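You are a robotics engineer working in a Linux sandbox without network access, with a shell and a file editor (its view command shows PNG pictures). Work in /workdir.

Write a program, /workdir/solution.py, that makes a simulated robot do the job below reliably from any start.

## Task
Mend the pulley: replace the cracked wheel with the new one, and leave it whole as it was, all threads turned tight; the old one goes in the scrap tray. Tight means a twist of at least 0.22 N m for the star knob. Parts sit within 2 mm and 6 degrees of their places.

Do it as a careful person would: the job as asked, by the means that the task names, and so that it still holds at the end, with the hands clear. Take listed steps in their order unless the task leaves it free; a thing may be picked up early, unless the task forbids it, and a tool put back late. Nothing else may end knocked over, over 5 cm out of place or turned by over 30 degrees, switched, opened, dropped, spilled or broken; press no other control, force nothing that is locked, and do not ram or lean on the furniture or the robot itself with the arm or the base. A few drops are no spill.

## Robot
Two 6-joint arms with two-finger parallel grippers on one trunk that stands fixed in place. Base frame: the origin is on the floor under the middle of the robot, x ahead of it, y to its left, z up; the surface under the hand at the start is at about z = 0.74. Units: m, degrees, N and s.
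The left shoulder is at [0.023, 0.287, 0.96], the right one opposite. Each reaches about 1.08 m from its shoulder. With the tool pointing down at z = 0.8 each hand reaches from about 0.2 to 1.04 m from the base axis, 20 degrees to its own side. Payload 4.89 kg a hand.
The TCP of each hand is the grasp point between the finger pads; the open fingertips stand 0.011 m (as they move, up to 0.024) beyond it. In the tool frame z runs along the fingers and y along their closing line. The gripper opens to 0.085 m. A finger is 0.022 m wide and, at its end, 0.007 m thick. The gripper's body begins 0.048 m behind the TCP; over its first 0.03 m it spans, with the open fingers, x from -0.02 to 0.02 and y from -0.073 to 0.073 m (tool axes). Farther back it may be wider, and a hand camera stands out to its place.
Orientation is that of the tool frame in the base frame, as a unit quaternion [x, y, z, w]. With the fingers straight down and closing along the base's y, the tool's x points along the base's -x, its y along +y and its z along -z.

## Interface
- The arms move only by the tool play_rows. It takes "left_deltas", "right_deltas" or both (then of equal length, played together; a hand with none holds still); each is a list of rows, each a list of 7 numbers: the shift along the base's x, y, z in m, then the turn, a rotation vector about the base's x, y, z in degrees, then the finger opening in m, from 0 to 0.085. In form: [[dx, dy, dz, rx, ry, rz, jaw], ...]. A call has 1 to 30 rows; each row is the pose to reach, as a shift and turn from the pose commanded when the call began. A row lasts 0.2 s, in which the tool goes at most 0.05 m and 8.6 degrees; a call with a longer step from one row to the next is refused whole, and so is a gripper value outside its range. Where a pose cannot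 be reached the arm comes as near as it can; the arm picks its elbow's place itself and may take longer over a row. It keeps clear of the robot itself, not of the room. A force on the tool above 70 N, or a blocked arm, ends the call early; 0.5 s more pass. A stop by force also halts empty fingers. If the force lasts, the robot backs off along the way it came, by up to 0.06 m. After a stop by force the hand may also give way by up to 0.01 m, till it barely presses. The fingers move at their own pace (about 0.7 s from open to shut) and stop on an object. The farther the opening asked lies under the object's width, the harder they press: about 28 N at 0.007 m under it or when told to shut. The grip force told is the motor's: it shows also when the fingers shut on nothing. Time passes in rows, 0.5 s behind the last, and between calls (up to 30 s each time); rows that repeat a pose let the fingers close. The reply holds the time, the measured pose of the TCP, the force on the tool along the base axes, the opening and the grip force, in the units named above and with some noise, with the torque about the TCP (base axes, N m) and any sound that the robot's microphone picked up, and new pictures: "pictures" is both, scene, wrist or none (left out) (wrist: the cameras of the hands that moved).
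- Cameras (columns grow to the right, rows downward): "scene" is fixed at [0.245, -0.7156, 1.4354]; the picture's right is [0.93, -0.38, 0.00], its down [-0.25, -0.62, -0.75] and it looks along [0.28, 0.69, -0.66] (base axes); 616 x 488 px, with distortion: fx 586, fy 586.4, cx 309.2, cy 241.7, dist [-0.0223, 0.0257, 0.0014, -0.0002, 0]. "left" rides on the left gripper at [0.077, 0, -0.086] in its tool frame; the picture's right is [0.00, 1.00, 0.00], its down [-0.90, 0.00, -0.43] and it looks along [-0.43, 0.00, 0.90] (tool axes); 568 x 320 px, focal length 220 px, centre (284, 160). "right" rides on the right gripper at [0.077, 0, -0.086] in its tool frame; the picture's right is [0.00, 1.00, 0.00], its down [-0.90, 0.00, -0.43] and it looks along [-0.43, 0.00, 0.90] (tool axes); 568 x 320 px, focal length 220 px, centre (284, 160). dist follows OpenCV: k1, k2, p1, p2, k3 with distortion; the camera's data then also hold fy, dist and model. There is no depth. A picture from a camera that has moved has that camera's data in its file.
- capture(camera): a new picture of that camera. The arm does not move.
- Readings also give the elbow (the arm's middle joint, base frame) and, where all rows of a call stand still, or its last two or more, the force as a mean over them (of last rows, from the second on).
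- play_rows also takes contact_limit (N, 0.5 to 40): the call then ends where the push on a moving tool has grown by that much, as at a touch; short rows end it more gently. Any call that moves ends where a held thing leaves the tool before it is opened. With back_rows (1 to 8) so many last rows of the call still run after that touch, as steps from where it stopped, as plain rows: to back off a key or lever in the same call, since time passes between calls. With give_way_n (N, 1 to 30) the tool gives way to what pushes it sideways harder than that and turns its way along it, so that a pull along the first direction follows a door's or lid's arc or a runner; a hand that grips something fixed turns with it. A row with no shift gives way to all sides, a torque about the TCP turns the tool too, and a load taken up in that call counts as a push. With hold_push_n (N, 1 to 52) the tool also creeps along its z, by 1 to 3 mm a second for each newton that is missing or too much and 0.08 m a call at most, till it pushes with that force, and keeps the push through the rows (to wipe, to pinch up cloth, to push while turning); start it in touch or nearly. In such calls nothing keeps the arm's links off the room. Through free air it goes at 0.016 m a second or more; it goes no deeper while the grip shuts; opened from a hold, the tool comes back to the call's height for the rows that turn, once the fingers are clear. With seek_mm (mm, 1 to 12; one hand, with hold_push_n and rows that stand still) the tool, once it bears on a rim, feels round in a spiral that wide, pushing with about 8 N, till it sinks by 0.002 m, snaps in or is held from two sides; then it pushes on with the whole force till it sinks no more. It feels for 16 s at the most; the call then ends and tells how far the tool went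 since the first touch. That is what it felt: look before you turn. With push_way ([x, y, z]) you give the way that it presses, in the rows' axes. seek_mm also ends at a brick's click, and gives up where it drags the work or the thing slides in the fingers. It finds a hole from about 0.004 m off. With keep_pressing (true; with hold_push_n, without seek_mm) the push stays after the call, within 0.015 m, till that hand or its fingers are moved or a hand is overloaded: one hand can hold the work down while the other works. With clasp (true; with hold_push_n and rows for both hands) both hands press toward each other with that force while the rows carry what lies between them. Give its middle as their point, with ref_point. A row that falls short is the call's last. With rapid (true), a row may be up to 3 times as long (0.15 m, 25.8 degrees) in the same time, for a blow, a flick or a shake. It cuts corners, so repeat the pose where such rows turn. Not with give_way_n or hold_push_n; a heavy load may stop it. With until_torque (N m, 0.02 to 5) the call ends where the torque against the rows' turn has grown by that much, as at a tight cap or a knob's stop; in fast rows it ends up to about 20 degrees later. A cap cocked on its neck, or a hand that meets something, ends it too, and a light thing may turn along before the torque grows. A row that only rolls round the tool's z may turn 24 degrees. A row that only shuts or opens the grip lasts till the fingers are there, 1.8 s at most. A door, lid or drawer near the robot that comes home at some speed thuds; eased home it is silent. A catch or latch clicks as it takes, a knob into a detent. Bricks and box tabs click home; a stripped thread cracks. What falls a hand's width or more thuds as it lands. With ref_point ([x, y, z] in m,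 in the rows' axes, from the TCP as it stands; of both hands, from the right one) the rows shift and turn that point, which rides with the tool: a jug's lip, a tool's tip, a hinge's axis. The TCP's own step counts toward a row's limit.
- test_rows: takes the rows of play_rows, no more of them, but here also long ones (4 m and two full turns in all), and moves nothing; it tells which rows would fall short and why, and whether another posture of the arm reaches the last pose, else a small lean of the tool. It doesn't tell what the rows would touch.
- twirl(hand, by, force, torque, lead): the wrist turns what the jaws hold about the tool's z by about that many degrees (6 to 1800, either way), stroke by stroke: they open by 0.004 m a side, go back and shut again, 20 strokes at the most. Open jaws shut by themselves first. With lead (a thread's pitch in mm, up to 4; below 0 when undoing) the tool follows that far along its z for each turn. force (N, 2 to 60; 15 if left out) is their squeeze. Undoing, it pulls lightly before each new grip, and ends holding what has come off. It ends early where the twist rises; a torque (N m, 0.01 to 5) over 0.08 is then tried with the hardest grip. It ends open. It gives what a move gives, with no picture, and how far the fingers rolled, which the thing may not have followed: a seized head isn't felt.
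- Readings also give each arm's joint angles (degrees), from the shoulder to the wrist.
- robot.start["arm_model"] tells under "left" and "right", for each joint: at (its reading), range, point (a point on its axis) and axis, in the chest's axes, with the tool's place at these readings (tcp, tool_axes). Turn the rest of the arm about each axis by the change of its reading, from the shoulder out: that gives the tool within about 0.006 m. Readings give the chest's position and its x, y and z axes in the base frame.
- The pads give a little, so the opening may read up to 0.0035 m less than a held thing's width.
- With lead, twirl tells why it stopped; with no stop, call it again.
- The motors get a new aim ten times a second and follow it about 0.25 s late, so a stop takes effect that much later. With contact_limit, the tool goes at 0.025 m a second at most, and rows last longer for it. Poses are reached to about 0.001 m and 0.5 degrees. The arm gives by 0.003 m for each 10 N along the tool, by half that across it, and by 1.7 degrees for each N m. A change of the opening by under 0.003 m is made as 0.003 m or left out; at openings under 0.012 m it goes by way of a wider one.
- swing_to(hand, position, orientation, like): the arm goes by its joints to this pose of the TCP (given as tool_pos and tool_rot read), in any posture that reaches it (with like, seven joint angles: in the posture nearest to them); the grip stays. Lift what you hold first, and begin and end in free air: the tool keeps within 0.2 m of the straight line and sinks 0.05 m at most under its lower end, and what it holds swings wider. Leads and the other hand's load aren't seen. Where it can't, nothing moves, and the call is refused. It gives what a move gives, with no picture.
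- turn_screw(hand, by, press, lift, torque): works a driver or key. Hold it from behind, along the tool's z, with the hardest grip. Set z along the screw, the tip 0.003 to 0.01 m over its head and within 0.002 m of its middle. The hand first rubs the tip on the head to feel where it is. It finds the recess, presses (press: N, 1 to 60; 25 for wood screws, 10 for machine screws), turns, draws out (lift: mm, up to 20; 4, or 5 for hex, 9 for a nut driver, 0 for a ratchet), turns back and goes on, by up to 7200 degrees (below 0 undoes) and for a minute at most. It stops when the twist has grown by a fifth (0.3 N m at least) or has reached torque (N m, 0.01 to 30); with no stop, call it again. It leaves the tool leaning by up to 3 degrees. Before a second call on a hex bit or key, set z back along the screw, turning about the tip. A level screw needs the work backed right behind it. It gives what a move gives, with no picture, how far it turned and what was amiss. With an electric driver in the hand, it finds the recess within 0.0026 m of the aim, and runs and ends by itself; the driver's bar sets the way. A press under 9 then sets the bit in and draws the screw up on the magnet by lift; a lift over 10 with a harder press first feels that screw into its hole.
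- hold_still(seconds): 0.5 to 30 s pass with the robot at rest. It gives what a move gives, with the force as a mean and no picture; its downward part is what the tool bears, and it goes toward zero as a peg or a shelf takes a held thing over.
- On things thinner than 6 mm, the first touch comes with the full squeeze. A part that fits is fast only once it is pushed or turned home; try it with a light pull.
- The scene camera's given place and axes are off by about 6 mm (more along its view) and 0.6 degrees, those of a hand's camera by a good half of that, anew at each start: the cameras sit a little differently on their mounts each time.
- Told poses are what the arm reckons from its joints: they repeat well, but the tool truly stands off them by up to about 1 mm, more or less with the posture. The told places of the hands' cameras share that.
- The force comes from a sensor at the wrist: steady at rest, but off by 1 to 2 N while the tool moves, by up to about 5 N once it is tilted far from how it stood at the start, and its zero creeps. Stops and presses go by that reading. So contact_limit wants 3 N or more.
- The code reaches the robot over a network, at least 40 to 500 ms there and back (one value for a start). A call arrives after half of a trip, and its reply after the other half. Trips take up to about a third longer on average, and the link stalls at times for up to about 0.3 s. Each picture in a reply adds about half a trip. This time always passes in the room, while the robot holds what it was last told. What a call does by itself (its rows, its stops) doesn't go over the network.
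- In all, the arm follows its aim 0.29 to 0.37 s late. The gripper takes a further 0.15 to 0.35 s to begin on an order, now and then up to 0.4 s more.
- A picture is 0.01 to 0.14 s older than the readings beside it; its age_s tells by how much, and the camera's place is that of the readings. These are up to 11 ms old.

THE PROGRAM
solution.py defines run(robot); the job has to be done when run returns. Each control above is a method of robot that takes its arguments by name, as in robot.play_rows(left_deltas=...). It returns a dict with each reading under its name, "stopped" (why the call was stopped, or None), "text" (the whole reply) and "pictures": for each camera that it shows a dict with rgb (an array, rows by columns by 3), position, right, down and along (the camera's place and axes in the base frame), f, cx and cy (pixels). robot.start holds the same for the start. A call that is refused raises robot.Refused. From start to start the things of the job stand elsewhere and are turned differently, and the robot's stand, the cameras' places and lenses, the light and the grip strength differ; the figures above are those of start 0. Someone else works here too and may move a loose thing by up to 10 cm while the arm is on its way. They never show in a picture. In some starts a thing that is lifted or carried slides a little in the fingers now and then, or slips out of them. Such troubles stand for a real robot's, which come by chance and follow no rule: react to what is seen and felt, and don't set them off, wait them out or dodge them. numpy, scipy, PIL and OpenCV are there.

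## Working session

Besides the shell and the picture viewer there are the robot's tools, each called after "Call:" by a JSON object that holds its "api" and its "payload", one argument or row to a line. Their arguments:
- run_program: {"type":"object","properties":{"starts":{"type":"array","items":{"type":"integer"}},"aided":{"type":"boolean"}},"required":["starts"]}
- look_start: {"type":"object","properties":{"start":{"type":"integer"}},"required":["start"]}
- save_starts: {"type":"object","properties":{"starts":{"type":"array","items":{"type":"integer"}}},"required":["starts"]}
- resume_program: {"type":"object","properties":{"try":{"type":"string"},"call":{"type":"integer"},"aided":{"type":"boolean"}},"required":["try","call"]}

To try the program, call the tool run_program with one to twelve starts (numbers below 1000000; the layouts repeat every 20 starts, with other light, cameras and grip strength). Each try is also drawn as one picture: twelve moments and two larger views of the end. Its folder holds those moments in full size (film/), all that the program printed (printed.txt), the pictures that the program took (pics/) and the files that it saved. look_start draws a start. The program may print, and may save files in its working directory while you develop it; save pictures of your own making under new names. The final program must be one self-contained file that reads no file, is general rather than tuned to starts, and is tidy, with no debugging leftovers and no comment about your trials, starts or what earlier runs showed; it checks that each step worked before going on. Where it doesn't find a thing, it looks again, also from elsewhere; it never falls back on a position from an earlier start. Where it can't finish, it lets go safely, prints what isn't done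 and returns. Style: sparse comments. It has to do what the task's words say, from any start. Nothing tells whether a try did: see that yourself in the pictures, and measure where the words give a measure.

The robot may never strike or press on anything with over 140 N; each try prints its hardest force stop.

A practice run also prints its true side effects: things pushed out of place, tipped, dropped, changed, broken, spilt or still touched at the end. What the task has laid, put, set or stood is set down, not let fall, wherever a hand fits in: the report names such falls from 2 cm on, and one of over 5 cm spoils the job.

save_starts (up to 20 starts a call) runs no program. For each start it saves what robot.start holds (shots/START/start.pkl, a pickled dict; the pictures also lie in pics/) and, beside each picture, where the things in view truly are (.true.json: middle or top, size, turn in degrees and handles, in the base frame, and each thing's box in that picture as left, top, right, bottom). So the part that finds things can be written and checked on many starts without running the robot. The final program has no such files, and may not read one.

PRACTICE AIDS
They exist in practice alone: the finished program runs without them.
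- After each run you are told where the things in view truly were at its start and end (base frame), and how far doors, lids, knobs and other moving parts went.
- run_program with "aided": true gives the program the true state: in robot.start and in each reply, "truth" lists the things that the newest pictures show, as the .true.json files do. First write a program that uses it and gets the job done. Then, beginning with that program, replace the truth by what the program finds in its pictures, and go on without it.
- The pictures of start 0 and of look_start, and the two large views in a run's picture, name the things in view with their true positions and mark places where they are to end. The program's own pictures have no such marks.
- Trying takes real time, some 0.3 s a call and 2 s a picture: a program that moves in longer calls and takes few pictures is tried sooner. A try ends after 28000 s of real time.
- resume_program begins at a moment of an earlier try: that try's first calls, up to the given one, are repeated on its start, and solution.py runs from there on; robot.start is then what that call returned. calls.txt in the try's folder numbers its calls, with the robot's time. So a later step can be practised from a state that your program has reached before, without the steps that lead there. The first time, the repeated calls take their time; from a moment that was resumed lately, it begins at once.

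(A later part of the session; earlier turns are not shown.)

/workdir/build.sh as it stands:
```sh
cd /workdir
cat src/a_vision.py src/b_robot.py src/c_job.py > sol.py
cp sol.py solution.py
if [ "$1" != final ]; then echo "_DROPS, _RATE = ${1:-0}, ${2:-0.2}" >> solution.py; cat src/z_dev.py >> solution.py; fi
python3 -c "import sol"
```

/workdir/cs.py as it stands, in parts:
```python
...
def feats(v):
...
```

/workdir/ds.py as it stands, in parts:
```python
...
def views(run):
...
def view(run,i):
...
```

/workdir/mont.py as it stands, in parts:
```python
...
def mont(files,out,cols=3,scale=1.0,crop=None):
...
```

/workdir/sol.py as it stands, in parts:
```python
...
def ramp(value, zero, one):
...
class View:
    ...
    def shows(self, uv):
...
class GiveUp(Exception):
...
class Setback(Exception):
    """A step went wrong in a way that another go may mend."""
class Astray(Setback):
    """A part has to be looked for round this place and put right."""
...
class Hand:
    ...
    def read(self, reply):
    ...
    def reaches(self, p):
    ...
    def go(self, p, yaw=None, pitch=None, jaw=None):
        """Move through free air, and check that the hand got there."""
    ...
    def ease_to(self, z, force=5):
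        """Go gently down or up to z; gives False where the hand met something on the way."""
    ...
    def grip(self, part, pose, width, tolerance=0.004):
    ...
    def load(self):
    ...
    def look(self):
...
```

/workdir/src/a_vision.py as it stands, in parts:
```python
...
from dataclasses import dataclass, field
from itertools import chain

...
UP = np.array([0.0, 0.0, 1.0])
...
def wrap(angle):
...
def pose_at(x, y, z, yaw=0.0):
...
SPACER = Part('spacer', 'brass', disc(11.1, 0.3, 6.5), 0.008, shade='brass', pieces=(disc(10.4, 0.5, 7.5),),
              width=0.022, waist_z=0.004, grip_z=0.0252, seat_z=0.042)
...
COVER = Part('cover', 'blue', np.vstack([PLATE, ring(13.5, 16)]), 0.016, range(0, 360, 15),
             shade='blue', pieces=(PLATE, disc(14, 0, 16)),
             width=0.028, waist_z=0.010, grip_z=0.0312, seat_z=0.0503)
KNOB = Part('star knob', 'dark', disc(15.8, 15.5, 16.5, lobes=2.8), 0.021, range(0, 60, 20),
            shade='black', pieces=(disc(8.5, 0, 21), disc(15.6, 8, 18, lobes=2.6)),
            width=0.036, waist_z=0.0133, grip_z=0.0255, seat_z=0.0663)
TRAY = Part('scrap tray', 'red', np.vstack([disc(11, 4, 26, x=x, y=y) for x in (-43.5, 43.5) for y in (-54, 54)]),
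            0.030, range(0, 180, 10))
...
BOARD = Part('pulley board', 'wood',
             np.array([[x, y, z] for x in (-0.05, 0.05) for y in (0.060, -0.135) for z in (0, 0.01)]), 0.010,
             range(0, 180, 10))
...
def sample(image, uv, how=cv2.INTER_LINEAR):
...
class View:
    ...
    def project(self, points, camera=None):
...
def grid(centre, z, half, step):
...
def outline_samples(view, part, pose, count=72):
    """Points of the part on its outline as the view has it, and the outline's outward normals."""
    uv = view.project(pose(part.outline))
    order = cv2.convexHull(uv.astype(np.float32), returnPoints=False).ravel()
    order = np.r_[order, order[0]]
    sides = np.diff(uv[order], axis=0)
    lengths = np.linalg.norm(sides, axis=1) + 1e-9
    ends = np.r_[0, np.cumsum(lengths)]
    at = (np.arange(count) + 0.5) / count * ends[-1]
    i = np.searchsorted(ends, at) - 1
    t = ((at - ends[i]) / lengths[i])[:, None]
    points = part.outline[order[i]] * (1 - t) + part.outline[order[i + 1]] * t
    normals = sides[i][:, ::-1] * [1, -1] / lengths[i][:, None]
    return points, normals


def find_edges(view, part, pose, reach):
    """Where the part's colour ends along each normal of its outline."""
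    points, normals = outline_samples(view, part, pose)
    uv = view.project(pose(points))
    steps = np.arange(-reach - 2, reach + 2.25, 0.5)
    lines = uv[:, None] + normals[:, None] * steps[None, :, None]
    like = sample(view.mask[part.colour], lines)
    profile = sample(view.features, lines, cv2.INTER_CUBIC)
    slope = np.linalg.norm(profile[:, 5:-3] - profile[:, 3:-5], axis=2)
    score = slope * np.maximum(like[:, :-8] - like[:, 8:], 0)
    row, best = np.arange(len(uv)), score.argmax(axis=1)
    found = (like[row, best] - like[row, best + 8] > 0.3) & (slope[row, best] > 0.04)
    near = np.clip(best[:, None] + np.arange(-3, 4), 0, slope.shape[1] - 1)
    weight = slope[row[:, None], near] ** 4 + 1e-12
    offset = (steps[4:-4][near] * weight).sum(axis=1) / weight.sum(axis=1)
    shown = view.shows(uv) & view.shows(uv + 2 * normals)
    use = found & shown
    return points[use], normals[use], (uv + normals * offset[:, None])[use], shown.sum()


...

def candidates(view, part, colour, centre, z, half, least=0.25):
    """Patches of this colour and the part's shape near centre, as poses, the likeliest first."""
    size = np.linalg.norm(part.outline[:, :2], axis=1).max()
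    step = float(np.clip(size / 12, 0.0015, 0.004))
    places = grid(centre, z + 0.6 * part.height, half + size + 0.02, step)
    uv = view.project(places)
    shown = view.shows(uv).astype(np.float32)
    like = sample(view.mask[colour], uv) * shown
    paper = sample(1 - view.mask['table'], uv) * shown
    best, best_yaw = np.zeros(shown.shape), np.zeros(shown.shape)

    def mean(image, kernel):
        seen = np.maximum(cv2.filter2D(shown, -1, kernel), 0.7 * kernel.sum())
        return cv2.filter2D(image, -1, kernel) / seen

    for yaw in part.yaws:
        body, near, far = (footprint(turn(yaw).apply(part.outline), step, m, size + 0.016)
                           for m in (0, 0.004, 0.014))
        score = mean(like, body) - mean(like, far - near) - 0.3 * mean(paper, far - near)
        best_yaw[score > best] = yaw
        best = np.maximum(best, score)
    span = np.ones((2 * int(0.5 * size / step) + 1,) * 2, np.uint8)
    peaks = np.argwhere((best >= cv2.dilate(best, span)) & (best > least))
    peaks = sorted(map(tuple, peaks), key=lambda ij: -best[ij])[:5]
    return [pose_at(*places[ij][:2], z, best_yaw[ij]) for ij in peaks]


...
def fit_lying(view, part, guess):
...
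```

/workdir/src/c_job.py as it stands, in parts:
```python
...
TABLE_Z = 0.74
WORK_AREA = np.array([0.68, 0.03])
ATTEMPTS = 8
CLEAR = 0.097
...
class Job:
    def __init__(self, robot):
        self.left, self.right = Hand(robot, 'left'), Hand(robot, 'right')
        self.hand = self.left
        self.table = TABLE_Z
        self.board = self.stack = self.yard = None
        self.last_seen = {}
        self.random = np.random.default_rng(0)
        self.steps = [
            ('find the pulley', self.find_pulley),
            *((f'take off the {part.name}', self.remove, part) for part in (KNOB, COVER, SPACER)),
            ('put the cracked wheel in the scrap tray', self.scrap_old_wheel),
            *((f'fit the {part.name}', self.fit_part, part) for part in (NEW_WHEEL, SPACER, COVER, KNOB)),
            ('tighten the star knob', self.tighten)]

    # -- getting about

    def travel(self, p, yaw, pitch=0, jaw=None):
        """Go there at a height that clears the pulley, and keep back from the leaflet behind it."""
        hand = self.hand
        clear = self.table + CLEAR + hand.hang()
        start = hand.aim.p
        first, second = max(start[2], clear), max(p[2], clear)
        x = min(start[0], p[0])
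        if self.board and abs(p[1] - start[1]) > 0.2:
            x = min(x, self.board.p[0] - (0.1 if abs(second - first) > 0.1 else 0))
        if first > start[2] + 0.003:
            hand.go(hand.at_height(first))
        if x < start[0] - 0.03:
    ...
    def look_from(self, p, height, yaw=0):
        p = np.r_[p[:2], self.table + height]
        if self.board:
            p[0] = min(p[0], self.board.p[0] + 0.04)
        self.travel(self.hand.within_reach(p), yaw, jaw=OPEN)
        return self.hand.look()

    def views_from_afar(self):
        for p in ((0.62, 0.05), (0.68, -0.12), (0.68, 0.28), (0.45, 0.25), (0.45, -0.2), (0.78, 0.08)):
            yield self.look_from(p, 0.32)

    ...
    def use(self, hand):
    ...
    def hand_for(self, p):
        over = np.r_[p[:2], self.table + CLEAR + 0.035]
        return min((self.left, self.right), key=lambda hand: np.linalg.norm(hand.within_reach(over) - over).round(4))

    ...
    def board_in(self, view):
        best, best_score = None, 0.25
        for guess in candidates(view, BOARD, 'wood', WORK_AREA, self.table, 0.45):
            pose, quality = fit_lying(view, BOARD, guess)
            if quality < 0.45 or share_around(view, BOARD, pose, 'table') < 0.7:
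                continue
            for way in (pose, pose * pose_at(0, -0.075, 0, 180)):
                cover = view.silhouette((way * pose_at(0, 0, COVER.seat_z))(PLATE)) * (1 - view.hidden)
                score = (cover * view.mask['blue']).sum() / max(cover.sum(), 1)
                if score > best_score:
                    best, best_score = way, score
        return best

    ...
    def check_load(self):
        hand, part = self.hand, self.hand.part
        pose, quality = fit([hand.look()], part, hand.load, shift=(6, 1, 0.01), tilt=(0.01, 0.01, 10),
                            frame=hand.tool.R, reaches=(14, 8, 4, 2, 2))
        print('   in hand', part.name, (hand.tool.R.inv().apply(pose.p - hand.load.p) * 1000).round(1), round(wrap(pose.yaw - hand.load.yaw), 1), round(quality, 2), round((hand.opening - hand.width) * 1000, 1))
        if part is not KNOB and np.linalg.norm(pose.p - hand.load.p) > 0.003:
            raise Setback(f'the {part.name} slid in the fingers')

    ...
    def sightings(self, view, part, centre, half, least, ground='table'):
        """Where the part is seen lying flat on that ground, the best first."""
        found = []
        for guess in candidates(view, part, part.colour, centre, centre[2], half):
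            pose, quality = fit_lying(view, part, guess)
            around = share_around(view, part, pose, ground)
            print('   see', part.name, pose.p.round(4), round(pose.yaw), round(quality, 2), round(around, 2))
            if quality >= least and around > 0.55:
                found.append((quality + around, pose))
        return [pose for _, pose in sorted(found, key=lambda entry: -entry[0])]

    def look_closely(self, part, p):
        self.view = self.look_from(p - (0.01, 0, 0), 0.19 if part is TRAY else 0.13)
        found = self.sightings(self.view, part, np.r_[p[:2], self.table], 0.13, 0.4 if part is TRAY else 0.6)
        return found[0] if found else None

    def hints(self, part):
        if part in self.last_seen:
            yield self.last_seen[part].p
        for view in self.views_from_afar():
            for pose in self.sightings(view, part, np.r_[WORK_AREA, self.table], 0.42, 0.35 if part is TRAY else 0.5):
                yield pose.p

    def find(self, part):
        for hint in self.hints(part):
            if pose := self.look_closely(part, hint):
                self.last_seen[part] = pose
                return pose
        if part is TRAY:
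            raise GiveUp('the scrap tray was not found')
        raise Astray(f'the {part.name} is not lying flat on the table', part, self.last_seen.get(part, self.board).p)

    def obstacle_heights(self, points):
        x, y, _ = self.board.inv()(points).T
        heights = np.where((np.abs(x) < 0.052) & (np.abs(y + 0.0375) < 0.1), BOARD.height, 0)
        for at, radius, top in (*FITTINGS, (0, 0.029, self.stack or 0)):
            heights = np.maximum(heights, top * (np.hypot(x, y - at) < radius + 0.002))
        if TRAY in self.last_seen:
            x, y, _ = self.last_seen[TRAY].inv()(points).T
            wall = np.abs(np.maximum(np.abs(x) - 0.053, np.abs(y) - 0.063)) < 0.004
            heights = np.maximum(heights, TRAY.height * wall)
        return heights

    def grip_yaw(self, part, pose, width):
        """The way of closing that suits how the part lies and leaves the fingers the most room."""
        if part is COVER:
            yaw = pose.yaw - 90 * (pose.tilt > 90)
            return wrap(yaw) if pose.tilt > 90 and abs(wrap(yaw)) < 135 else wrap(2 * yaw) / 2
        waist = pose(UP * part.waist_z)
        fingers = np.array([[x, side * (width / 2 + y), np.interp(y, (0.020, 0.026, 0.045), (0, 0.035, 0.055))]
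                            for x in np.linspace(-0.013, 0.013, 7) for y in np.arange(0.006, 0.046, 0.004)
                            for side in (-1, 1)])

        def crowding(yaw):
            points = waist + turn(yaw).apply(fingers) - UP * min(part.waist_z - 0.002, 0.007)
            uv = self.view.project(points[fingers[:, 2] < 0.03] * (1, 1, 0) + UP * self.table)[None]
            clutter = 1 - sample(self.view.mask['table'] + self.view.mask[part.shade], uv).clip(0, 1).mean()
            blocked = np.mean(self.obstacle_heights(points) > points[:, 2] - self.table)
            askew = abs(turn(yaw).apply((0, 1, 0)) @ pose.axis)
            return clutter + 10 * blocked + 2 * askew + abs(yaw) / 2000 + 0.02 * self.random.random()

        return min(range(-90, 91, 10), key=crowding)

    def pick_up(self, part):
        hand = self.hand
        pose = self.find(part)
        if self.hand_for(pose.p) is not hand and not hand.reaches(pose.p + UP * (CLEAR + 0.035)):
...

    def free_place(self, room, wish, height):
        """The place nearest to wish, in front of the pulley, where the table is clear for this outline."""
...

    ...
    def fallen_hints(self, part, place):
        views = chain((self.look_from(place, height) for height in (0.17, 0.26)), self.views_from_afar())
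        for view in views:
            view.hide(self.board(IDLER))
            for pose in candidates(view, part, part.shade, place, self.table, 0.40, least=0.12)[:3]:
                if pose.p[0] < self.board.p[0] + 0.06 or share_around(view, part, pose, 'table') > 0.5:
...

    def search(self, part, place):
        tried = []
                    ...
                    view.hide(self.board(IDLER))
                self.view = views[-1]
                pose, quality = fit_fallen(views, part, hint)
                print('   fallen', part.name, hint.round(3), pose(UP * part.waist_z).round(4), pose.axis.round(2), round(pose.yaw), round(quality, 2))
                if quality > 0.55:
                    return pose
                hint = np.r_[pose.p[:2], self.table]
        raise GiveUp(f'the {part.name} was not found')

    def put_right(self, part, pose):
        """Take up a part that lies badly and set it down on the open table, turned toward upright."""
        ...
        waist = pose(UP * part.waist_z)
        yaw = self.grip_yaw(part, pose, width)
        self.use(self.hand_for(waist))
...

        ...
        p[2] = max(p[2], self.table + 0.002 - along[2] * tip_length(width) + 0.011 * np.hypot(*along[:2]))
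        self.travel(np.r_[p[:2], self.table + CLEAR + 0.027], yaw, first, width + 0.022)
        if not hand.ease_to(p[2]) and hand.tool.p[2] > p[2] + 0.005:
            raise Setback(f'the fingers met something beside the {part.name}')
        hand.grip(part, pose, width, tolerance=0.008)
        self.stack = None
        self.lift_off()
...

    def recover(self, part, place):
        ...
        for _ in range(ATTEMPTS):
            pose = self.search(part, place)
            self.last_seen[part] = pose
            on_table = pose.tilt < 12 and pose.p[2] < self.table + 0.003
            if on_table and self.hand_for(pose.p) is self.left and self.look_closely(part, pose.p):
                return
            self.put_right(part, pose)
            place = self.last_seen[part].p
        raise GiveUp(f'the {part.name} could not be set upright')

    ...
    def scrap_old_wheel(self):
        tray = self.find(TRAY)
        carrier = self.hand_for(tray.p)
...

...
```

```bash
cd /workdir && python3 rep.py '021*' | cut -c1-130 | head -70
```

```text
== 021_start0 355
102 cracked wheel [0.4925 0.1034 0.7466] [-0. -0. 1.] -165 0.17 | true [0.442, 0.015, 0.748] 180
110 cracked wheel [0.491 0.1064 0.7466] [-0. -0. 1.] -155 0.18 | true [0.442, 0.015, 0.748] 180
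127 cracked wheel [0.4423 0.0152 0.747 ] [0. 0. 1.] 30 0.97 | true [0.442, 0.015, 0.748] 180
207 spacer [ 0.4511 -0.0297 0.7428] [-0. -0. 1.] -172 0.83 | true [0.451, -0.03, 0.744] 180
255 cover [0.5202 0.0494 0.7498] [0. 0. 1.] 0 0.98 | true [0.52, 0.029, 0.748] 0
269 Trying again: the cover is no longer where it was
297 cover [0.4664 0.0375 0.7498] [0. 0. 1.] 7 0.98 | true [0.469, 0.018, 0.748] 0
== 021_start1 402
124 new wheel [0.7438 0.231 0.7468] [-0. -0. 1.] 180 0.98 | true [0.744, 0.231, 0.748] 0
153 new wheel [0.747 0.2313 0.7472] [ 0.01 -0. 1. ] 75 0.97 | true [0.747, 0.231, 0.748] 0
208 Trying again: the fingers missed the cover
238 Trying again: the cover does not sit where it belongs
276 cover [0.5191 0.011 0.7495] [0. 0. 1.] 0 0.98 | true [0.518, -0.009, 0.748] 0
316 Trying again: the star knob is no longer where it was
327 Trying again: the star knob is no longer where it was
338 Trying again: the star knob is no longer where it was
356 Trying again: the star knob is no longer where it was
367 Trying again: the star knob is no longer where it was
378 Trying again: the star knob is no longer where it was
389 Trying again: the star knob is no longer where it was
400 Trying again: the star knob is no longer where it was
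400 Not finished, as too many tries went wrong. Still to do: fit the star knob; tighten the star knob.
== 021_start3 382
79 spacer [0.7619 0.1093 0.7838] [0. 0.02 1. ] 104 0.91 | true [0.761, 0.11, 0.786] 0
82 put right 50 -1 0 -0.7867570354515414 [0.566 0.11  0.74 ]
102 spacer [0.5661 0.1098 0.7433] [0. 0. 1.] -15 0.82 | true [0.566, 0.11, 0.744] 0
134 cracked wheel [0.6944 0.0587 0.7575] [0.22 0.38 0.9 ] -19 0.89 | true [0.694, 0.058, 0.759] 155
137 put right 60 -26 0 -25.932381904933823 [0.502 0.11  0.74 ]
158 cracked wheel [0.5023 0.1077 0.746 ] [-0. -0. 1.] -155 0.97 | true [0.502, 0.108, 0.748] 180
195 cracked wheel [ 0.7741 -0.1203 0.746 ] [-0. -0. 1.] 163 0.85 | true [0.773, -0.12, 0.752] 180
200 put right 0 0 0 8.801919775990409e-15 [0.502 0.11  0.74 ]
221 cracked wheel [0.5016 0.1085 0.746 ] [-0. -0. 1.] -158 0.97 | true ?
256 cracked wheel [ 0.5202 -0.1144 0.746 ] [-0. -0. 1.] 178 0.96 | true [0.521, -0.114, 0.748] 180
== 021_start4 93
91 Not finished, as the spacer was not found. Still to do: take off the spacer; put the cracked wheel in the scra
== 021_start7 305
58 star knob [0.4221 0.3209 0.7555] [-0.94 -0.34 0. ] 109 0.85 | true [0.426, 0.321, 0.758] 90
61 put right 20 90 0 68.0 [0.467 0.061 0.74 ]
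81 star knob [0.4669 0.0664 0.7487] [-0. -0. 1.] 130 0.92 | true [0.466, 0.066, 0.75] 0
107 cover [0.6038 0.0846 0.75 ] [0. 0. 1.] -20 0.98 | true [0.597, 0.064, 0.748] 0
180 new wheel [0.6145 0.1959 0.7477] [ 0.02 -0. 1. ] 19 0.97 | true [0.614, 0.195, 0.748] 0
208 new wheel [0.6139 0.1968 0.7472] [0. 0. 1.] 28 0.98 | true [0.614, 0.196, 0.748] 0
== 021_start9 345
59 cover [0.544 0.0832 0.7496] [0. 0. 1.] -30 0.98 | true [0.534, 0.066, 0.748] 0
86 spacer [0.6138 0.0605 0.7841] [0. 0. 1.] 0 0.89 | true [0.613, 0.06, 0.786] 0
89 put right 90 0 0 0.0 [0.416 0.06  0.74 ]
92 Trying again: the fingers met something beside the spacer
102 spacer [0.6133 0.0605 0.7841] [-0.03 -0.01 1. ] 15 0.89 | true [0.613, 0.06, 0.786] 0
105 put right 40 2 0 1.9899171221097371 [0.416 0.06  0.74 ]
122 spacer [0.5955 0.0422 0.7541] [0. 0. 1.] 0 0.92 | true [0.595, 0.042, 0.756] 0
125 put right 10 0 0 0.0 [0.416 0.06  0.74 ]
142 spacer [0.4565 0.0428 0.7421] [-0. -0. 1.] -143 0.85 | true [0.456, 0.043, 0.744] 0
173 cracked wheel [ 0.5279 -0.1097 0.7464] [-0. -0. 1.] 172 0.97 | true [0.528, -0.11, 0.748] 0
189 Trying again: the cracked wheel is no longer where it was
264 Trying again: the spacer did not go down on the axle
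```

```bash
cd /workdir && awk -F'[][]' '$2>=198 && $2<=250' runs/021_start1/notes.txt | cut -c1-130; awk -F'[][]' '$2>=305 && $2<=327' runs/021_start1/notes.txt | cut -c1-130; awk -F'[][]' '$2>=240 && $2<=275' runs/021_start9/notes.txt | cut -c1-150; python3 slips.py '021_start1' '021_start9' | grep -v OUT | cut -c1-150 | awk '$2>195'
```

```text
[201]    see cover [0.5222 0.0495 0.7405] -5 1.0 1.0
[204]    near cover [0.5223 0.0497 0.7405] -5.3 1.0 yaw -5.245660591874355
[208] Trying again: the fingers missed the cover
[212] stack 49.8
[216]    see cover [0.519  0.1362 0.7405] -5 1.0 1.0
[219]    near cover [0.5192 0.1364 0.7405] -5.0 1.0 yaw -4.79627584929527
[227]    in hand cover [-0.2  0.2  0. ] -3.8 0.92 0.0
[228]    above seat 8.5 es on the row's line, as far along as the tool got
[229]    seek 3.0 
[230]    above seat 3.4 es on the row's line, as far along as the tool got
[231]    seek 2.1 
[232]    above seat 3.4 es on the row's line, as far along as the tool got
[233]    seek 1.9 
[238] stack 70.1
[238] Trying again: the cover does not sit where it belongs
[241] stack 70.0
[307]    see star knob [ 0.5238 -0.1056  0.7405] 50 0.6 1.0
[310]    see star knob [ 0.5247 -0.1051  0.7405] 63 0.61 1.0
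[310]    see star knob [0.8827 0.0332 0.7405] 32 1.0 0.0
[310]    see star knob [ 0.9159 -0.1067  0.7405] 45 0.69 0.0
[310]    see star knob [ 0.9623 -0.021   0.7405] 55 0.82 0.0
[310]    see star knob [ 0.8401 -0.2403  0.7405] 99 0.57 0.0
[313]    see star knob [ 0.524  -0.1064  0.7405] 53 0.64 1.0
[316]    near star knob [ 0.524  -0.1044  0.7405] 57.5 0.49 yaw -10.0
[316] Trying again: the star knob is no longer where it was
[320] stack 66.2
[324]    see star knob [ 0.5238 -0.106   0.7405] 52 0.64 1.0
[327]    near star knob [ 0.5242 -0.1056  0.7405] 51.0 0.43 yaw 0.0
[327] Trying again: the star knob is no longer where it was
[243] stack 41.8
[247]    see spacer [0.4563 0.043  0.7401] 0 1.0 1.0
[250]    near spacer [0.4556 0.0429 0.7401] 0.0 0.99 yaw 10.0
[257]    in hand spacer [2.6 0.6 0. ] 12.2 1.0 0.0
[258]    above seat 2.4 es on the row's line, as far along as the tool got
[259]    seek 2.5 ank and bears again, or is held from two sides; the commanded pose is now the measured one
[260]    above seat 2.4 es on the row's line, as far along as the tool got
[261]    seek 2.1 ank and bears again, or is held from two sides; the commanded pose is now the measured one
[262]    above seat 2.1 es on the row's line, as far along as the tool got
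[263]    seek 2.1 ank and bears again, or is held from two sides; the commanded pose is now the measured one
[264] Trying again: the spacer did not go down on the axle
[269]    set down spacer [0.521 0.17  0.74 ] 2.4
[274] stack 41.9
021_start1 229 pulley cover slide [ 1.9  0.4 -1.8] tilt 6 at [0.634, -0.01, 0.804] o 0.0281 dt 27.7 from [ 117. -125.   53.] ['hold_push_n', 'seek_mm'
021_start1 233 pulley cover slide [ 3.2  0.8 -0.2] tilt 6 at [0.63, -0.01, 0.804] o 0.0261 dt 64.7 from [ 115. -125.   52.] ['hold_push_n', 'seek_mm']
021_start1 251 pulley cover slide [2.1 1.4 1.6] tilt 4 at [0.513, -0.009, 0.845] o 0.0261 dt 4.9 from [-115.   -1.   43.] []
021_start9 254 brass spacer slide [ 0.3 -0.4  2.7] tilt 1 at [0.456, 0.043, 0.838] o 0.0216 dt 2.3 from [ 0.  0. 97.] []
```

```bash
cd /workdir && cat > t5.py <<'E'
from ds import *
ims=[]
def crop(run,i,p,half=45,sc=3):
    v=view(run,i); c=v.project(np.array([p]))[0]
    M=np.array([[sc,0,-(c[0]-half)*sc],[0,sc,-(c[1]-half)*sc]],float)
    return np.clip(cv2.warpAffine(v.rgb[:,:,::-1],M,(2*half*sc,)*2,flags=cv2.INTER_CUBIC)*1.3,0,255).astype(np.uint8)
def caps(run,a,b): return [v.i for v in views(run) if a<=v.i<=b]
print(caps('021_start4',60,75),caps('021_start1',300,320))
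ims.append(crop('021_start0',127,(0.4423,0.0152,0.747)))
ims.append(crop('020_start1',100,(0.602,-0.157,0.747)))
ims.append(crop('021_start1',124,(0.744,0.231,0.747)))
ims.append(crop('021_start0',207,(0.451,-0.03,0.744)))
ims.append(crop('021_start4',caps('021_start4',64,90)[0],(0.536,0.059,0.75)))
for i in caps('021_start1',305,316)[-3:]: ims.append(crop('021_start1',i,(0.524,-0.104,0.753)))
mont(ims,'v/m.png',4,1)
E
python3 t5.py
```

```text
[60, 70, 72, 75] [304, 307, 310, 313, 316]
```

View /workdir/v/m.png

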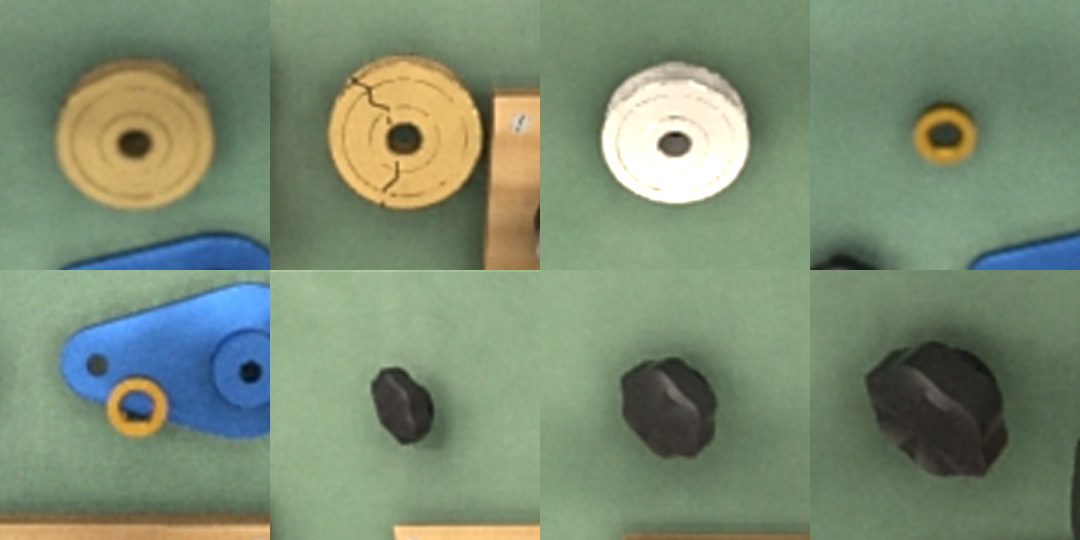

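```bash
cd /workdir && python3 - <<'E'
s=open('src/a_vision.py').read()
s=s.replace('''def candidates(view, part, colour, centre, z, half, least=0.25):
    """Patches of this colour and the part's shape near centre, as poses, the likeliest first."""
''','''def candidates(view, part, centre, half, fallen=False):
    """Patches of the part's colour and shape near centre, as poses, the likeliest first.
    Bare table round a patch counts for it, but less so for a part that fell."""
    colour, least, tidiness = (part.shade, 0.12, 0.05) if fallen else (part.colour, 0.25, 0.3)
''')
s=s.replace("places = grid(centre, z + 0.6 * part.height,","places = grid(centre, centre[2] + 0.6 * part.height,")
s=s.replace("paper = sample(1 -","clutter = sample(1 -").replace("- 0.3 * mean(paper, far - near)","- tidiness * mean(clutter, far - near)")
s=s.replace("pose_at(*places[ij][:2], z, best_yaw[ij])","pose_at(*places[ij][:2], centre[2], best_yaw[ij])")
open('src/a_vision.py','w').write(s)

s=open('src/c_job.py').read()
s=s.replace("WORK_AREA = np.array([0.68, 0.03])","WORK_AREA = np.array([0.68, 0.03, TABLE_Z])")
s=s.replace("candidates(view, BOARD, 'wood', WORK_AREA, self.table, 0.45)","candidates(view, BOARD, WORK_AREA, 0.45)")
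s=s.replace("candidates(view, part, part.colour, centre, centre[2], half)","candidates(view, part, centre, half)")
s=s.replace("candidates(view, part, part.shade, place, self.table, 0.40, least=0.12)[:3]","candidates(view, part, self.on_table(place), 0.40, fallen=True)[:3]")
s=s.replace("        self.random = np.random.default_rng(0)\n","        self.bad_yaws = []\n")
s=s.replace('''    # -- getting about

''','''    # -- getting about

    def on_table(self, p, height=0.0):
        return np.r_[p[:2], self.table + height]

''')
s=s.replace("        p = np.r_[p[:2], self.table + height]\n        if self.board","        p = self.on_table(p, height)\n        if self.board")
s=s.replace("over = np.r_[p[:2], self.table + CLEAR + 0.035]","over = self.on_table(p, CLEAR + 0.035)")
s=s.replace("hint = np.r_[pose.p[:2], self.table]","hint = self.on_table(pose.p)")
s=s.replace("self.travel(np.r_[p[:2], self.table + CLEAR + 0.027], yaw, first","self.travel(self.on_table(p, CLEAR + 0.027), yaw, first")
a=s.index("    def look_closely"); b=s.index("    def obstacle_heights")
s=s[:a]+'''    def hints(self, part):
        if part in self.last_seen:
            yield self.last_seen[part].p
        for view in self.views_from_afar():
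            for pose in self.sightings(view, part, self.on_table(WORK_AREA), 0.42, 0.35 if part is TRAY else 0.5):
                yield pose.p

    def find_tray(self):
        for hint in self.hints(TRAY):
            for pose in self.sightings(self.look_from(hint - (0.01, 0, 0), 0.19), TRAY, hint, 0.13, 0.4):
                self.last_seen[TRAY] = pose
                return pose
        raise GiveUp('the scrap tray was not found')

    def approach(self, part, hint):
        """Bring the open fingers over the part, if it lies flat near the hint, and give its pose."""
        hand = self.hand
        for _ in range(2):
            view = self.look_from(hint - (0.01, 0, 0), 0.13)
            found = self.sightings(view, part, self.on_table(hint), 0.13, 0.6)
            if not found:
                break
            pose = self.last_seen[part] = found[0]
            if not hand.reaches(self.on_table(pose.p, CLEAR + 0.035)):
                break
            yaw = self.grip_yaw(view, part, pose, part.width)
            self.travel(pose.p + UP * (part.grip_z + 0.035), yaw, jaw=part.width + 0.02)
            pose, quality = fit_lying(hand.look(), part, pose)
            print('   near', part.name, pose.p.round(4), round(pose.yaw, 1), round(quality, 2), 'yaw', hand.yaw)
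            if quality > 0.7:
                return pose
            hint = found[0].p
        return None

    def take(self, part, pose, z, width, tolerance):
        """Lower the fingers round the part and shut them; a way that fails is avoided the next time."""
        hand = self.hand
        self.bad_yaws.append(hand.yaw)
        if not hand.ease_to(z) and hand.tool.p[2] > z + tolerance / 2:
            raise Setback(f'the fingers met something beside the {part.name}')
        hand.grip(part, pose, width, tolerance)
        self.bad_yaws.clear()

    def pick_up(self, part):
        for hint in islice(self.hints(part), 4):
            if pose := self.approach(part, hint):
                self.hand.go(np.r_[pose.p[:2], self.hand.aim.p[2]])
                return self.take(part, pose, pose.p[2] + part.grip_z, part.width, 0.004)
        raise Astray(f'the {part.name} is not lying ready', part, self.last_seen.get(part, self.board).p)

'''+s[b:]
a=s.index("    def pick_up(self, part):\n        hand = self.hand\n        pose = self.find"); b=s.index("    def free_place")
s=s[:a]+s[b:]
s=s.replace("def grip_yaw(self, part, pose, width)","def grip_yaw(self, view, part, pose, width)").replace("self.view.project","view.project").replace("self.view.mask","view.mask")
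s=s.replace("return clutter + 10 * blocked + 2 * askew + abs(yaw) / 2000 + 0.02 * self.random.random()","""failed = sum(np.cos(np.radians(yaw - bad)) ** 16 for bad in self.bad_yaws)
            return clutter + 50 * blocked + 2 * askew + failed + abs(yaw) / 2000""")
s=s.replace("                self.view = views[-1]\n","")
s=s.replace("""                if quality > 0.55:
                    return pose
""","""                if quality > 0.55:
                    return pose, views[-1]
""")
s=s.replace("def put_right(self, part, pose):","def put_right(self, part, pose, view):").replace("yaw = self.grip_yaw(part, pose, width)","yaw = self.grip_yaw(view, part, pose, width)")
s=s.replace("""        if not hand.ease_to(p[2]) and hand.tool.p[2] > p[2] + 0.005:
            raise Setback(f'the fingers met something beside the {part.name}')
        hand.grip(part, pose, width, tolerance=0.008)
""","""        self.take(part, pose, p[2], width, 0.008)
""")
s=s.replace("""            pose = self.search(part, place)
            self.last_seen[part] = pose
            on_table = pose.tilt < 12 and pose.p[2] < self.table + 0.003
            if on_table and self.hand_for(pose.p) is self.left and self.look_closely(part, pose.p):
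                return
            self.put_right(part, pose)
""","""            pose, view = self.search(part, place)
            if pose.tilt < 12 and pose.p[2] < self.table + 0.003 and self.hand_for(pose.p) is self.left:
                self.use(self.left)
                if self.approach(part, pose.p):
                    return
            self.put_right(part, pose, view)
""")
s=s.replace("self.find(TRAY)","self.find_tray()")
s=s.replace("""        if part is not KNOB and np.linalg.norm(pose.p - hand.load.p) > 0.003:
""","""        turned = part is COVER and abs(wrap(pose.yaw - hand.load.yaw)) > 2
        if turned or (part is not KNOB and np.linalg.norm(pose.p - hand.load.p) > 0.003):
""")
open('src/c_job.py','w').write(s)
E
sed -i 's/^from itertools import chain/from itertools import chain, islice/' src/a_vision.py; sh build.sh 4 0.22
cat > t5.py <<'E'
from ds import *
for run,i,part in (('021_start4',70,SPACER),('021_start4',72,SPACER),('021_start4',75,SPACER)):
    v=view(run,i); print([c.p[:2].round(3).tolist() for c in candidates(v,part,np.array([.53,.06,.74]),.4,True)])
Q={}
for d in glob.glob('runs/0[12]*/notes.txt'):
    for l in open(d):
        m=re.search(r'near (.*?) \[.*\] \S+ (\S+) yaw',l)
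        if m: Q.setdefault(m[1],[]).append(float(m[2]))
for k,q in Q.items(): print(k,len(q),sorted(q)[:16])
E
python3 t5.py
```

```text
[[0.539, 0.06]]
[]
[]
new wheel 35 [0.0, 0.0, 0.88, 0.93, 0.94, 0.96, 0.97, 0.97, 0.97, 0.97, 0.99, 0.99, 0.99, 1.0, 1.0, 1.0]
spacer 33 [0.6, 0.6, 0.6, 0.64, 0.64, 0.67, 0.68, 0.71, 0.71, 0.72, 0.78, 0.92, 0.93, 0.96, 0.96, 0.96]
cover 33 [0.0, 0.79, 0.8, 0.88, 0.88, 0.88, 0.89, 0.91, 0.92, 1.0, 1.0, 1.0, 1.0, 1.0, 1.0, 1.0]
star knob 40 [0.0, 0.43, 0.46, 0.47, 0.49, 0.51, 0.51, 0.51, 0.51, 0.6, 0.64, 0.64, 0.64, 0.64, 0.65, 0.67]
cracked wheel 23 [0.0, 0.0, 0.0, 0.85, 0.92, 0.93, 0.94, 0.94, 0.97, 0.97, 0.97, 0.97, 0.97, 0.99, 0.99, 1.0]
```

```bash
cd /workdir && cat > t5.py <<'E'
from ds import *
import sol
Q={}
for d in glob.glob('runs/019*/notes.txt')+glob.glob('runs/02*/notes.txt'):
    for l in open(d):
        m=re.search(r'near (.*?) \[.*\] \S+ (\S+) yaw',l)
        if m: Q.setdefault(m[1],[]).append(float(m[2]))
for k,q in Q.items(): print(k,len(q),sorted(q)[:12])
from cs import feats
res={}
for d in sorted(glob.glob('runs/019*')+glob.glob('runs/02*')):
    for v in views(d[5:]):
        t=v.truth.get('brass spacer')
        if not t or t['centre'][2]>0.76 or v.opening<0.06: continue
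        p=np.array(t['centre']); uv=v.project(p[None])
        if not v.shows(uv).all() or not v.shows(uv+8).all() or not v.shows(uv-8).all(): continue
        dist=np.linalg.norm(p-v.camera.p)
        light,green,warm=np.moveaxis(feats(v),2,0)
        out=[]
        for M in (v.mask['brass'],ramp(warm,.45,.75)*ramp(green,.11,.15),ramp(warm,.35,.65)*ramp(green,.12,.16)):
            v.mask['x']=M.astype(np.float32); SPACER.shade='x'
            c=candidates(v,SPACER,np.r_[p[:2],.74],.4,True)
            k=[i for i,x in enumerate(c) if np.linalg.norm((x.p-p)[:2])<.015]
            out+=[k[0]<3 if k else 0,len(c)]
        res.setdefault(min(round(dist/.05)*5,50),[]).append(out)
for k in sorted(res): print(k,len(res[k]),np.mean(res[k],0).round(2))
E
python3 t5.py
```

```text
cracked wheel 15 [0.0, 0.0, 0.0, 0.85, 0.93, 0.94, 0.94, 0.97, 0.97, 0.97, 0.99, 1.0]
new wheel 16 [0.93, 0.94, 0.97, 0.97, 0.97, 1.0, 1.0, 1.0, 1.0, 1.0, 1.0, 1.0]
spacer 13 [0.96, 0.96, 0.97, 0.97, 0.97, 0.99, 1.0, 1.0, 1.0, 1.0, 1.0, 1.0]
cover 16 [0.0, 1.0, 1.0, 1.0, 1.0, 1.0, 1.0, 1.0, 1.0, 1.0, 1.0, 1.0]
star knob 17 [0.43, 0.46, 0.47, 0.49, 0.51, 0.51, 0.51, 0.51, 0.97, 0.99, 1.0, 1.0]
15 4 [1. 1. 1. 1. 1. 1.]
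20 17 [1.   1.06 1.   1.88 1.   1.94]
25 78 [1.   1.04 1.   3.09 1.   3.12]
30 14 [1.   1.   1.   3.57 1.   3.71]
35 23 [0.96 1.04 0.96 4.   0.96 4.04]
40 26 [0.92 1.04 0.96 3.88 0.96 3.92]
45 16 [0.75 0.88 0.81 3.56 1.   3.81]
50 5 [1.  1.  1.  3.2 1.  3.2]
```

```bash
cd /workdir && python3 - <<'E'
s=open('src/c_job.py').read()
s=s.replace("    def views_from_afar(self):","    def views_from_afar(self, height=0.32):").replace("yield self.look_from(p, 0.32)","yield self.look_from(p, height)")
s=s.replace("""        views = chain((self.look_from(place, height) for height in (0.17, 0.26)), self.views_from_afar())
        for view in views:
""","""        nearby = (self.look_from(place + (x, 0, 0), 0.17, yaw) for x, yaw in ((0, 0), (-0.06, 90)))
        for view in chain(nearby, self.views_from_afar(0.24)):
""")
open('src/c_job.py','w').write(s)
E
sh build.sh 5 0.2
```

```text
(no output)
```

Call:
{"api": "run_program", "payload": {
  "starts": [1,4,8,10,11,12,13,15],
  "aided": true
}}

```text
start 1: the program ran to its end; ended at 702 s after 281 calls; force stops 0; side effects: none; picture: runs/022_start1/film.png
truly, at the start (base frame, m): new wheel middle [0.743, 0.23, 0.748], turned -33.0 degrees; pulley cover middle [0.636, -0.011, 0.798], turned -90.0 degrees; star knob middle [0.636, 0.01, 0.817], turned -90.0 degrees; cracked wheel middle [0.636, 0.01, 0.774], turned -90.0 degrees; scrap top [0.605, -0.282, 0.744], turned -104.0 degrees; scrap tray middle [0.605, -0.282, 0.755], turned -104.0 degrees; leaflet middle [0.88, -0.122, 0.873], turned -97.0 degrees
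truly, at the end (base frame, m): new wheel middle [0.636, 0.01, 0.774], turned 57.0 degrees; brass spacer middle [0.636, 0.01, 0.786], turned -93.0 degrees; pulley cover middle [0.522, 0.029, 0.748], turned -90.0 degrees; star knob middle [0.521, -0.07, 0.75], turned -90.0 degrees; cracked wheel middle [0.606, -0.282, 0.752], turned 166.0 degrees; scrap top [0.605, -0.282, 0.744], turned -104.0 degrees
[279] Not finished, as the spacer was not found. Still to do: fit the spacer; fit the cover; fit the star knob; tighten

start 4: the program ran to its end; ended at 842 s after 272 calls; force stops 0; side effects: none; picture: runs/022_start4/film.png
truly, at the start (base frame, m): new wheel middle [0.57, 0.244, 0.748], turned 86.0 degrees; pulley cover middle [0.636, 0.039, 0.798], turned -90.0 degrees; star knob middle [0.636, 0.06, 0.817], turned -90.0 degrees; cracked wheel middle [0.636, 0.06, 0.774], turned -90.0 degrees; scrap top [0.552, -0.232, 0.744], turned -64.0 degrees; scrap tray middle [0.552, -0.232, 0.755], turned -64.0 degrees
truly, at the end (base frame, m): new wheel middle [0.636, 0.06, 0.774], turned 175.0 degrees; pulley cover middle [0.636, 0.04, 0.798], turned -90.0 degrees; star knob middle [0.636, 0.06, 0.817], turned -108.0 degrees; cracked wheel middle [0.553, -0.231, 0.752], turned 17.0 degrees; scrap top [0.552, -0.232, 0.744], turned -64.0 degrees
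[269] The pulley is mended and the cracked wheel is in the scrap tray.

start 8: the program ran to its end; ended at 1239 s after 462 calls; force stops 0; side effects: none; picture: runs/022_start8/film.png
truly, at the start (base frame, m): new wheel middle [0.782, 0.215, 0.748], turned 16.0 degrees; pulley cover middle [0.786, 0.039, 0.798], turned -90.0 degrees; star knob middle [0.786, 0.06, 0.817], turned -90.0 degrees; cracked wheel middle [0.786, 0.06, 0.774], turned -90.0 degrees; scrap top [0.808, -0.248, 0.744], turned -112.0 degrees; scrap tray middle [0.808, -0.248, 0.755], turned -112.0 degrees
truly, at the end (base frame, m): new wheel middle [0.786, 0.06, 0.774], turned -51.0 degrees; pulley cover middle [0.787, 0.04, 0.798], turned -90.0 degrees; star knob middle [0.786, 0.06, 0.817], turned -112.0 degrees; cracked wheel middle [0.808, -0.248, 0.752], turned 158.0 degrees; scrap top [0.808, -0.248, 0.744], turned -112.0 degrees
[459] The pulley is mended and the cracked wheel is in the scrap tray.

start 10: the program ran to its end; ended at 1306 s after 463 calls; force stops 0; side effects: none; picture: runs/022_start10/film.png
truly, at the start (base frame, m): new wheel middle [0.737, 0.163, 0.748], turned -108.0 degrees; pulley cover middle [0.736, -0.011, 0.798], turned -90.0 degrees; star knob middle [0.736, 0.01, 0.817], turned -90.0 degrees; cracked wheel middle [0.736, 0.01, 0.774], turned -90.0 degrees; scrap top [0.715, -0.31, 0.744], turned -113.0 degrees; scrap tray middle [0.715, -0.31, 0.755], turned -113.0 degrees
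truly, at the end (base frame, m): new wheel middle [0.736, 0.009, 0.774], turned -18.0 degrees; pulley cover middle [0.736, -0.011, 0.798], turned -90.0 degrees; star knob middle [0.736, 0.01, 0.817], turned 45.0 degrees; cracked wheel middle [0.716, -0.311, 0.752], turned -123.0 degrees; scrap top [0.715, -0.31, 0.744], turned -113.0 degrees
[390] Trying again: the star knob is not lying ready
[460] The pulley is mended and the cracked wheel is in the scrap tray.

start 11: the program ran to its end; ended at 1246 s after 445 calls; force stops 0; side effects: none; picture: runs/022_start11/film.png
truly, at the start (base frame, m): new wheel middle [0.733, 0.366, 0.748], turned 111.0 degrees; pulley cover middle [0.736, 0.089, 0.798], turned -90.0 degrees; star knob middle [0.736, 0.11, 0.817], turned -90.0 degrees; cracked wheel middle [0.736, 0.11, 0.774], turned -90.0 degrees; scrap top [0.737, -0.173, 0.744], turned -82.0 degrees; scrap tray middle [0.737, -0.173, 0.755], turned -82.0 degrees
truly, at the end (base frame, m): new wheel middle [0.736, 0.11, 0.774], turned -153.0 degrees; pulley cover middle [0.736, 0.089, 0.798], turned -90.0 degrees; star knob middle [0.736, 0.11, 0.817], turned 152.0 degrees; cracked wheel middle [0.737, -0.173, 0.752], turned -176.0 degrees; scrap top [0.737, -0.173, 0.744], turned -82.0 degrees
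[442] The pulley is mended and the cracked wheel is in the scrap tray.

start 12: the program ran to its end; ended at 520 s after 178 calls; force stops 0; side effects: none; picture: runs/022_start12/film.png
truly, at the start (base frame, m): new wheel middle [0.721, 0.093, 0.748], turned -165.0 degrees; pulley cover middle [0.636, 0.089, 0.798], turned -90.0 degrees; star knob middle [0.636, 0.11, 0.817], turned -90.0 degrees; cracked wheel middle [0.636, 0.11, 0.774], turned -90.0 degrees; scrap top [0.705, -0.131, 0.744], turned -55.0 degrees; scrap tray middle [0.705, -0.131, 0.755], turned -55.0 degrees
truly, at the end (base frame, m): new wheel middle [0.721, 0.093, 0.748], turned -165.0 degrees; brass spacer middle [0.636, 0.11, 0.786], turned -90.0 degrees; pulley cover middle [0.554, 0.109, 0.755], turned -37.0 degrees; star knob middle [0.52, 0.03, 0.75], turned -91.0 degrees; cracked wheel middle [0.636, 0.11, 0.774], turned -91.0 degrees; scrap top [0.705, -0.131, 0.744], turned -55.0 degrees
[68] Trying again: the fingers met something beside the cover
[86] Trying again: the fingers met something beside the cover
[104] Trying again: the fingers met something beside the cover
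[122] Trying again: the fingers met something beside the cover
[140] Trying again: the fingers met something beside the cover
[158] Trying again: the fingers met something beside the cover
[176] Trying again: the fingers met something beside the cover
[176] Not finished, as too many tries went wrong. Still to do: take off the cover; take off the spacer; put the cracked

start 13: the program ran to its end; ended at 1066 s after 355 calls; force stops 0; side effects: none; picture: runs/022_start13/film.png
truly, at the start (base frame, m): new wheel middle [0.731, 0.177, 0.748], turned 137.0 degrees; pulley cover middle [0.736, -0.011, 0.798], turned -90.0 degrees; star knob middle [0.736, 0.01, 0.817], turned -90.0 degrees; cracked wheel middle [0.736, 0.01, 0.774], turned -90.0 degrees; scrap top [0.694, -0.275, 0.744], turned -112.0 degrees; scrap tray middle [0.694, -0.275, 0.755], turned -112.0 degrees
truly, at the end (base frame, m): new wheel middle [0.736, 0.01, 0.774], turned -133.0 degrees; pulley cover middle [0.736, -0.011, 0.798], turned -90.0 degrees; star knob middle [0.736, 0.01, 0.817], turned -10.0 degrees; cracked wheel middle [0.695, -0.278, 0.752], turned 158.0 degrees; scrap top [0.694, -0.275, 0.744], turned -112.0 degrees
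[352] The pulley is mended and the cracked wheel is in the scrap tray.

start 15: the program ran to its end; ended at 1062 s after 373 calls; force stops 0; side effects: none; picture: runs/022_start15/film.png
truly, at the start (base frame, m): new wheel middle [0.833, 0.269, 0.748], turned -74.0 degrees; pulley cover middle [0.786, 0.139, 0.798], turned -90.0 degrees; star knob middle [0.786, 0.16, 0.817], turned -90.0 degrees; cracked wheel middle [0.786, 0.16, 0.774], turned -90.0 degrees; scrap top [0.745, -0.088, 0.744], turned -103.0 degrees; scrap tray middle [0.745, -0.088, 0.755], turned -103.0 degrees
truly, at the end (base frame, m): new wheel middle [0.786, 0.16, 0.774], turned -145.0 degrees; pulley cover middle [0.786, 0.139, 0.798], turned -90.0 degrees; star knob middle [0.786, 0.16, 0.817], turned 103.0 degrees; cracked wheel middle [0.746, -0.088, 0.752], turned 167.0 degrees; scrap top [0.745, -0.088, 0.744], turned -103.0 degrees
[370] The pulley is mended and the cracked wheel is in the scrap tray.
```

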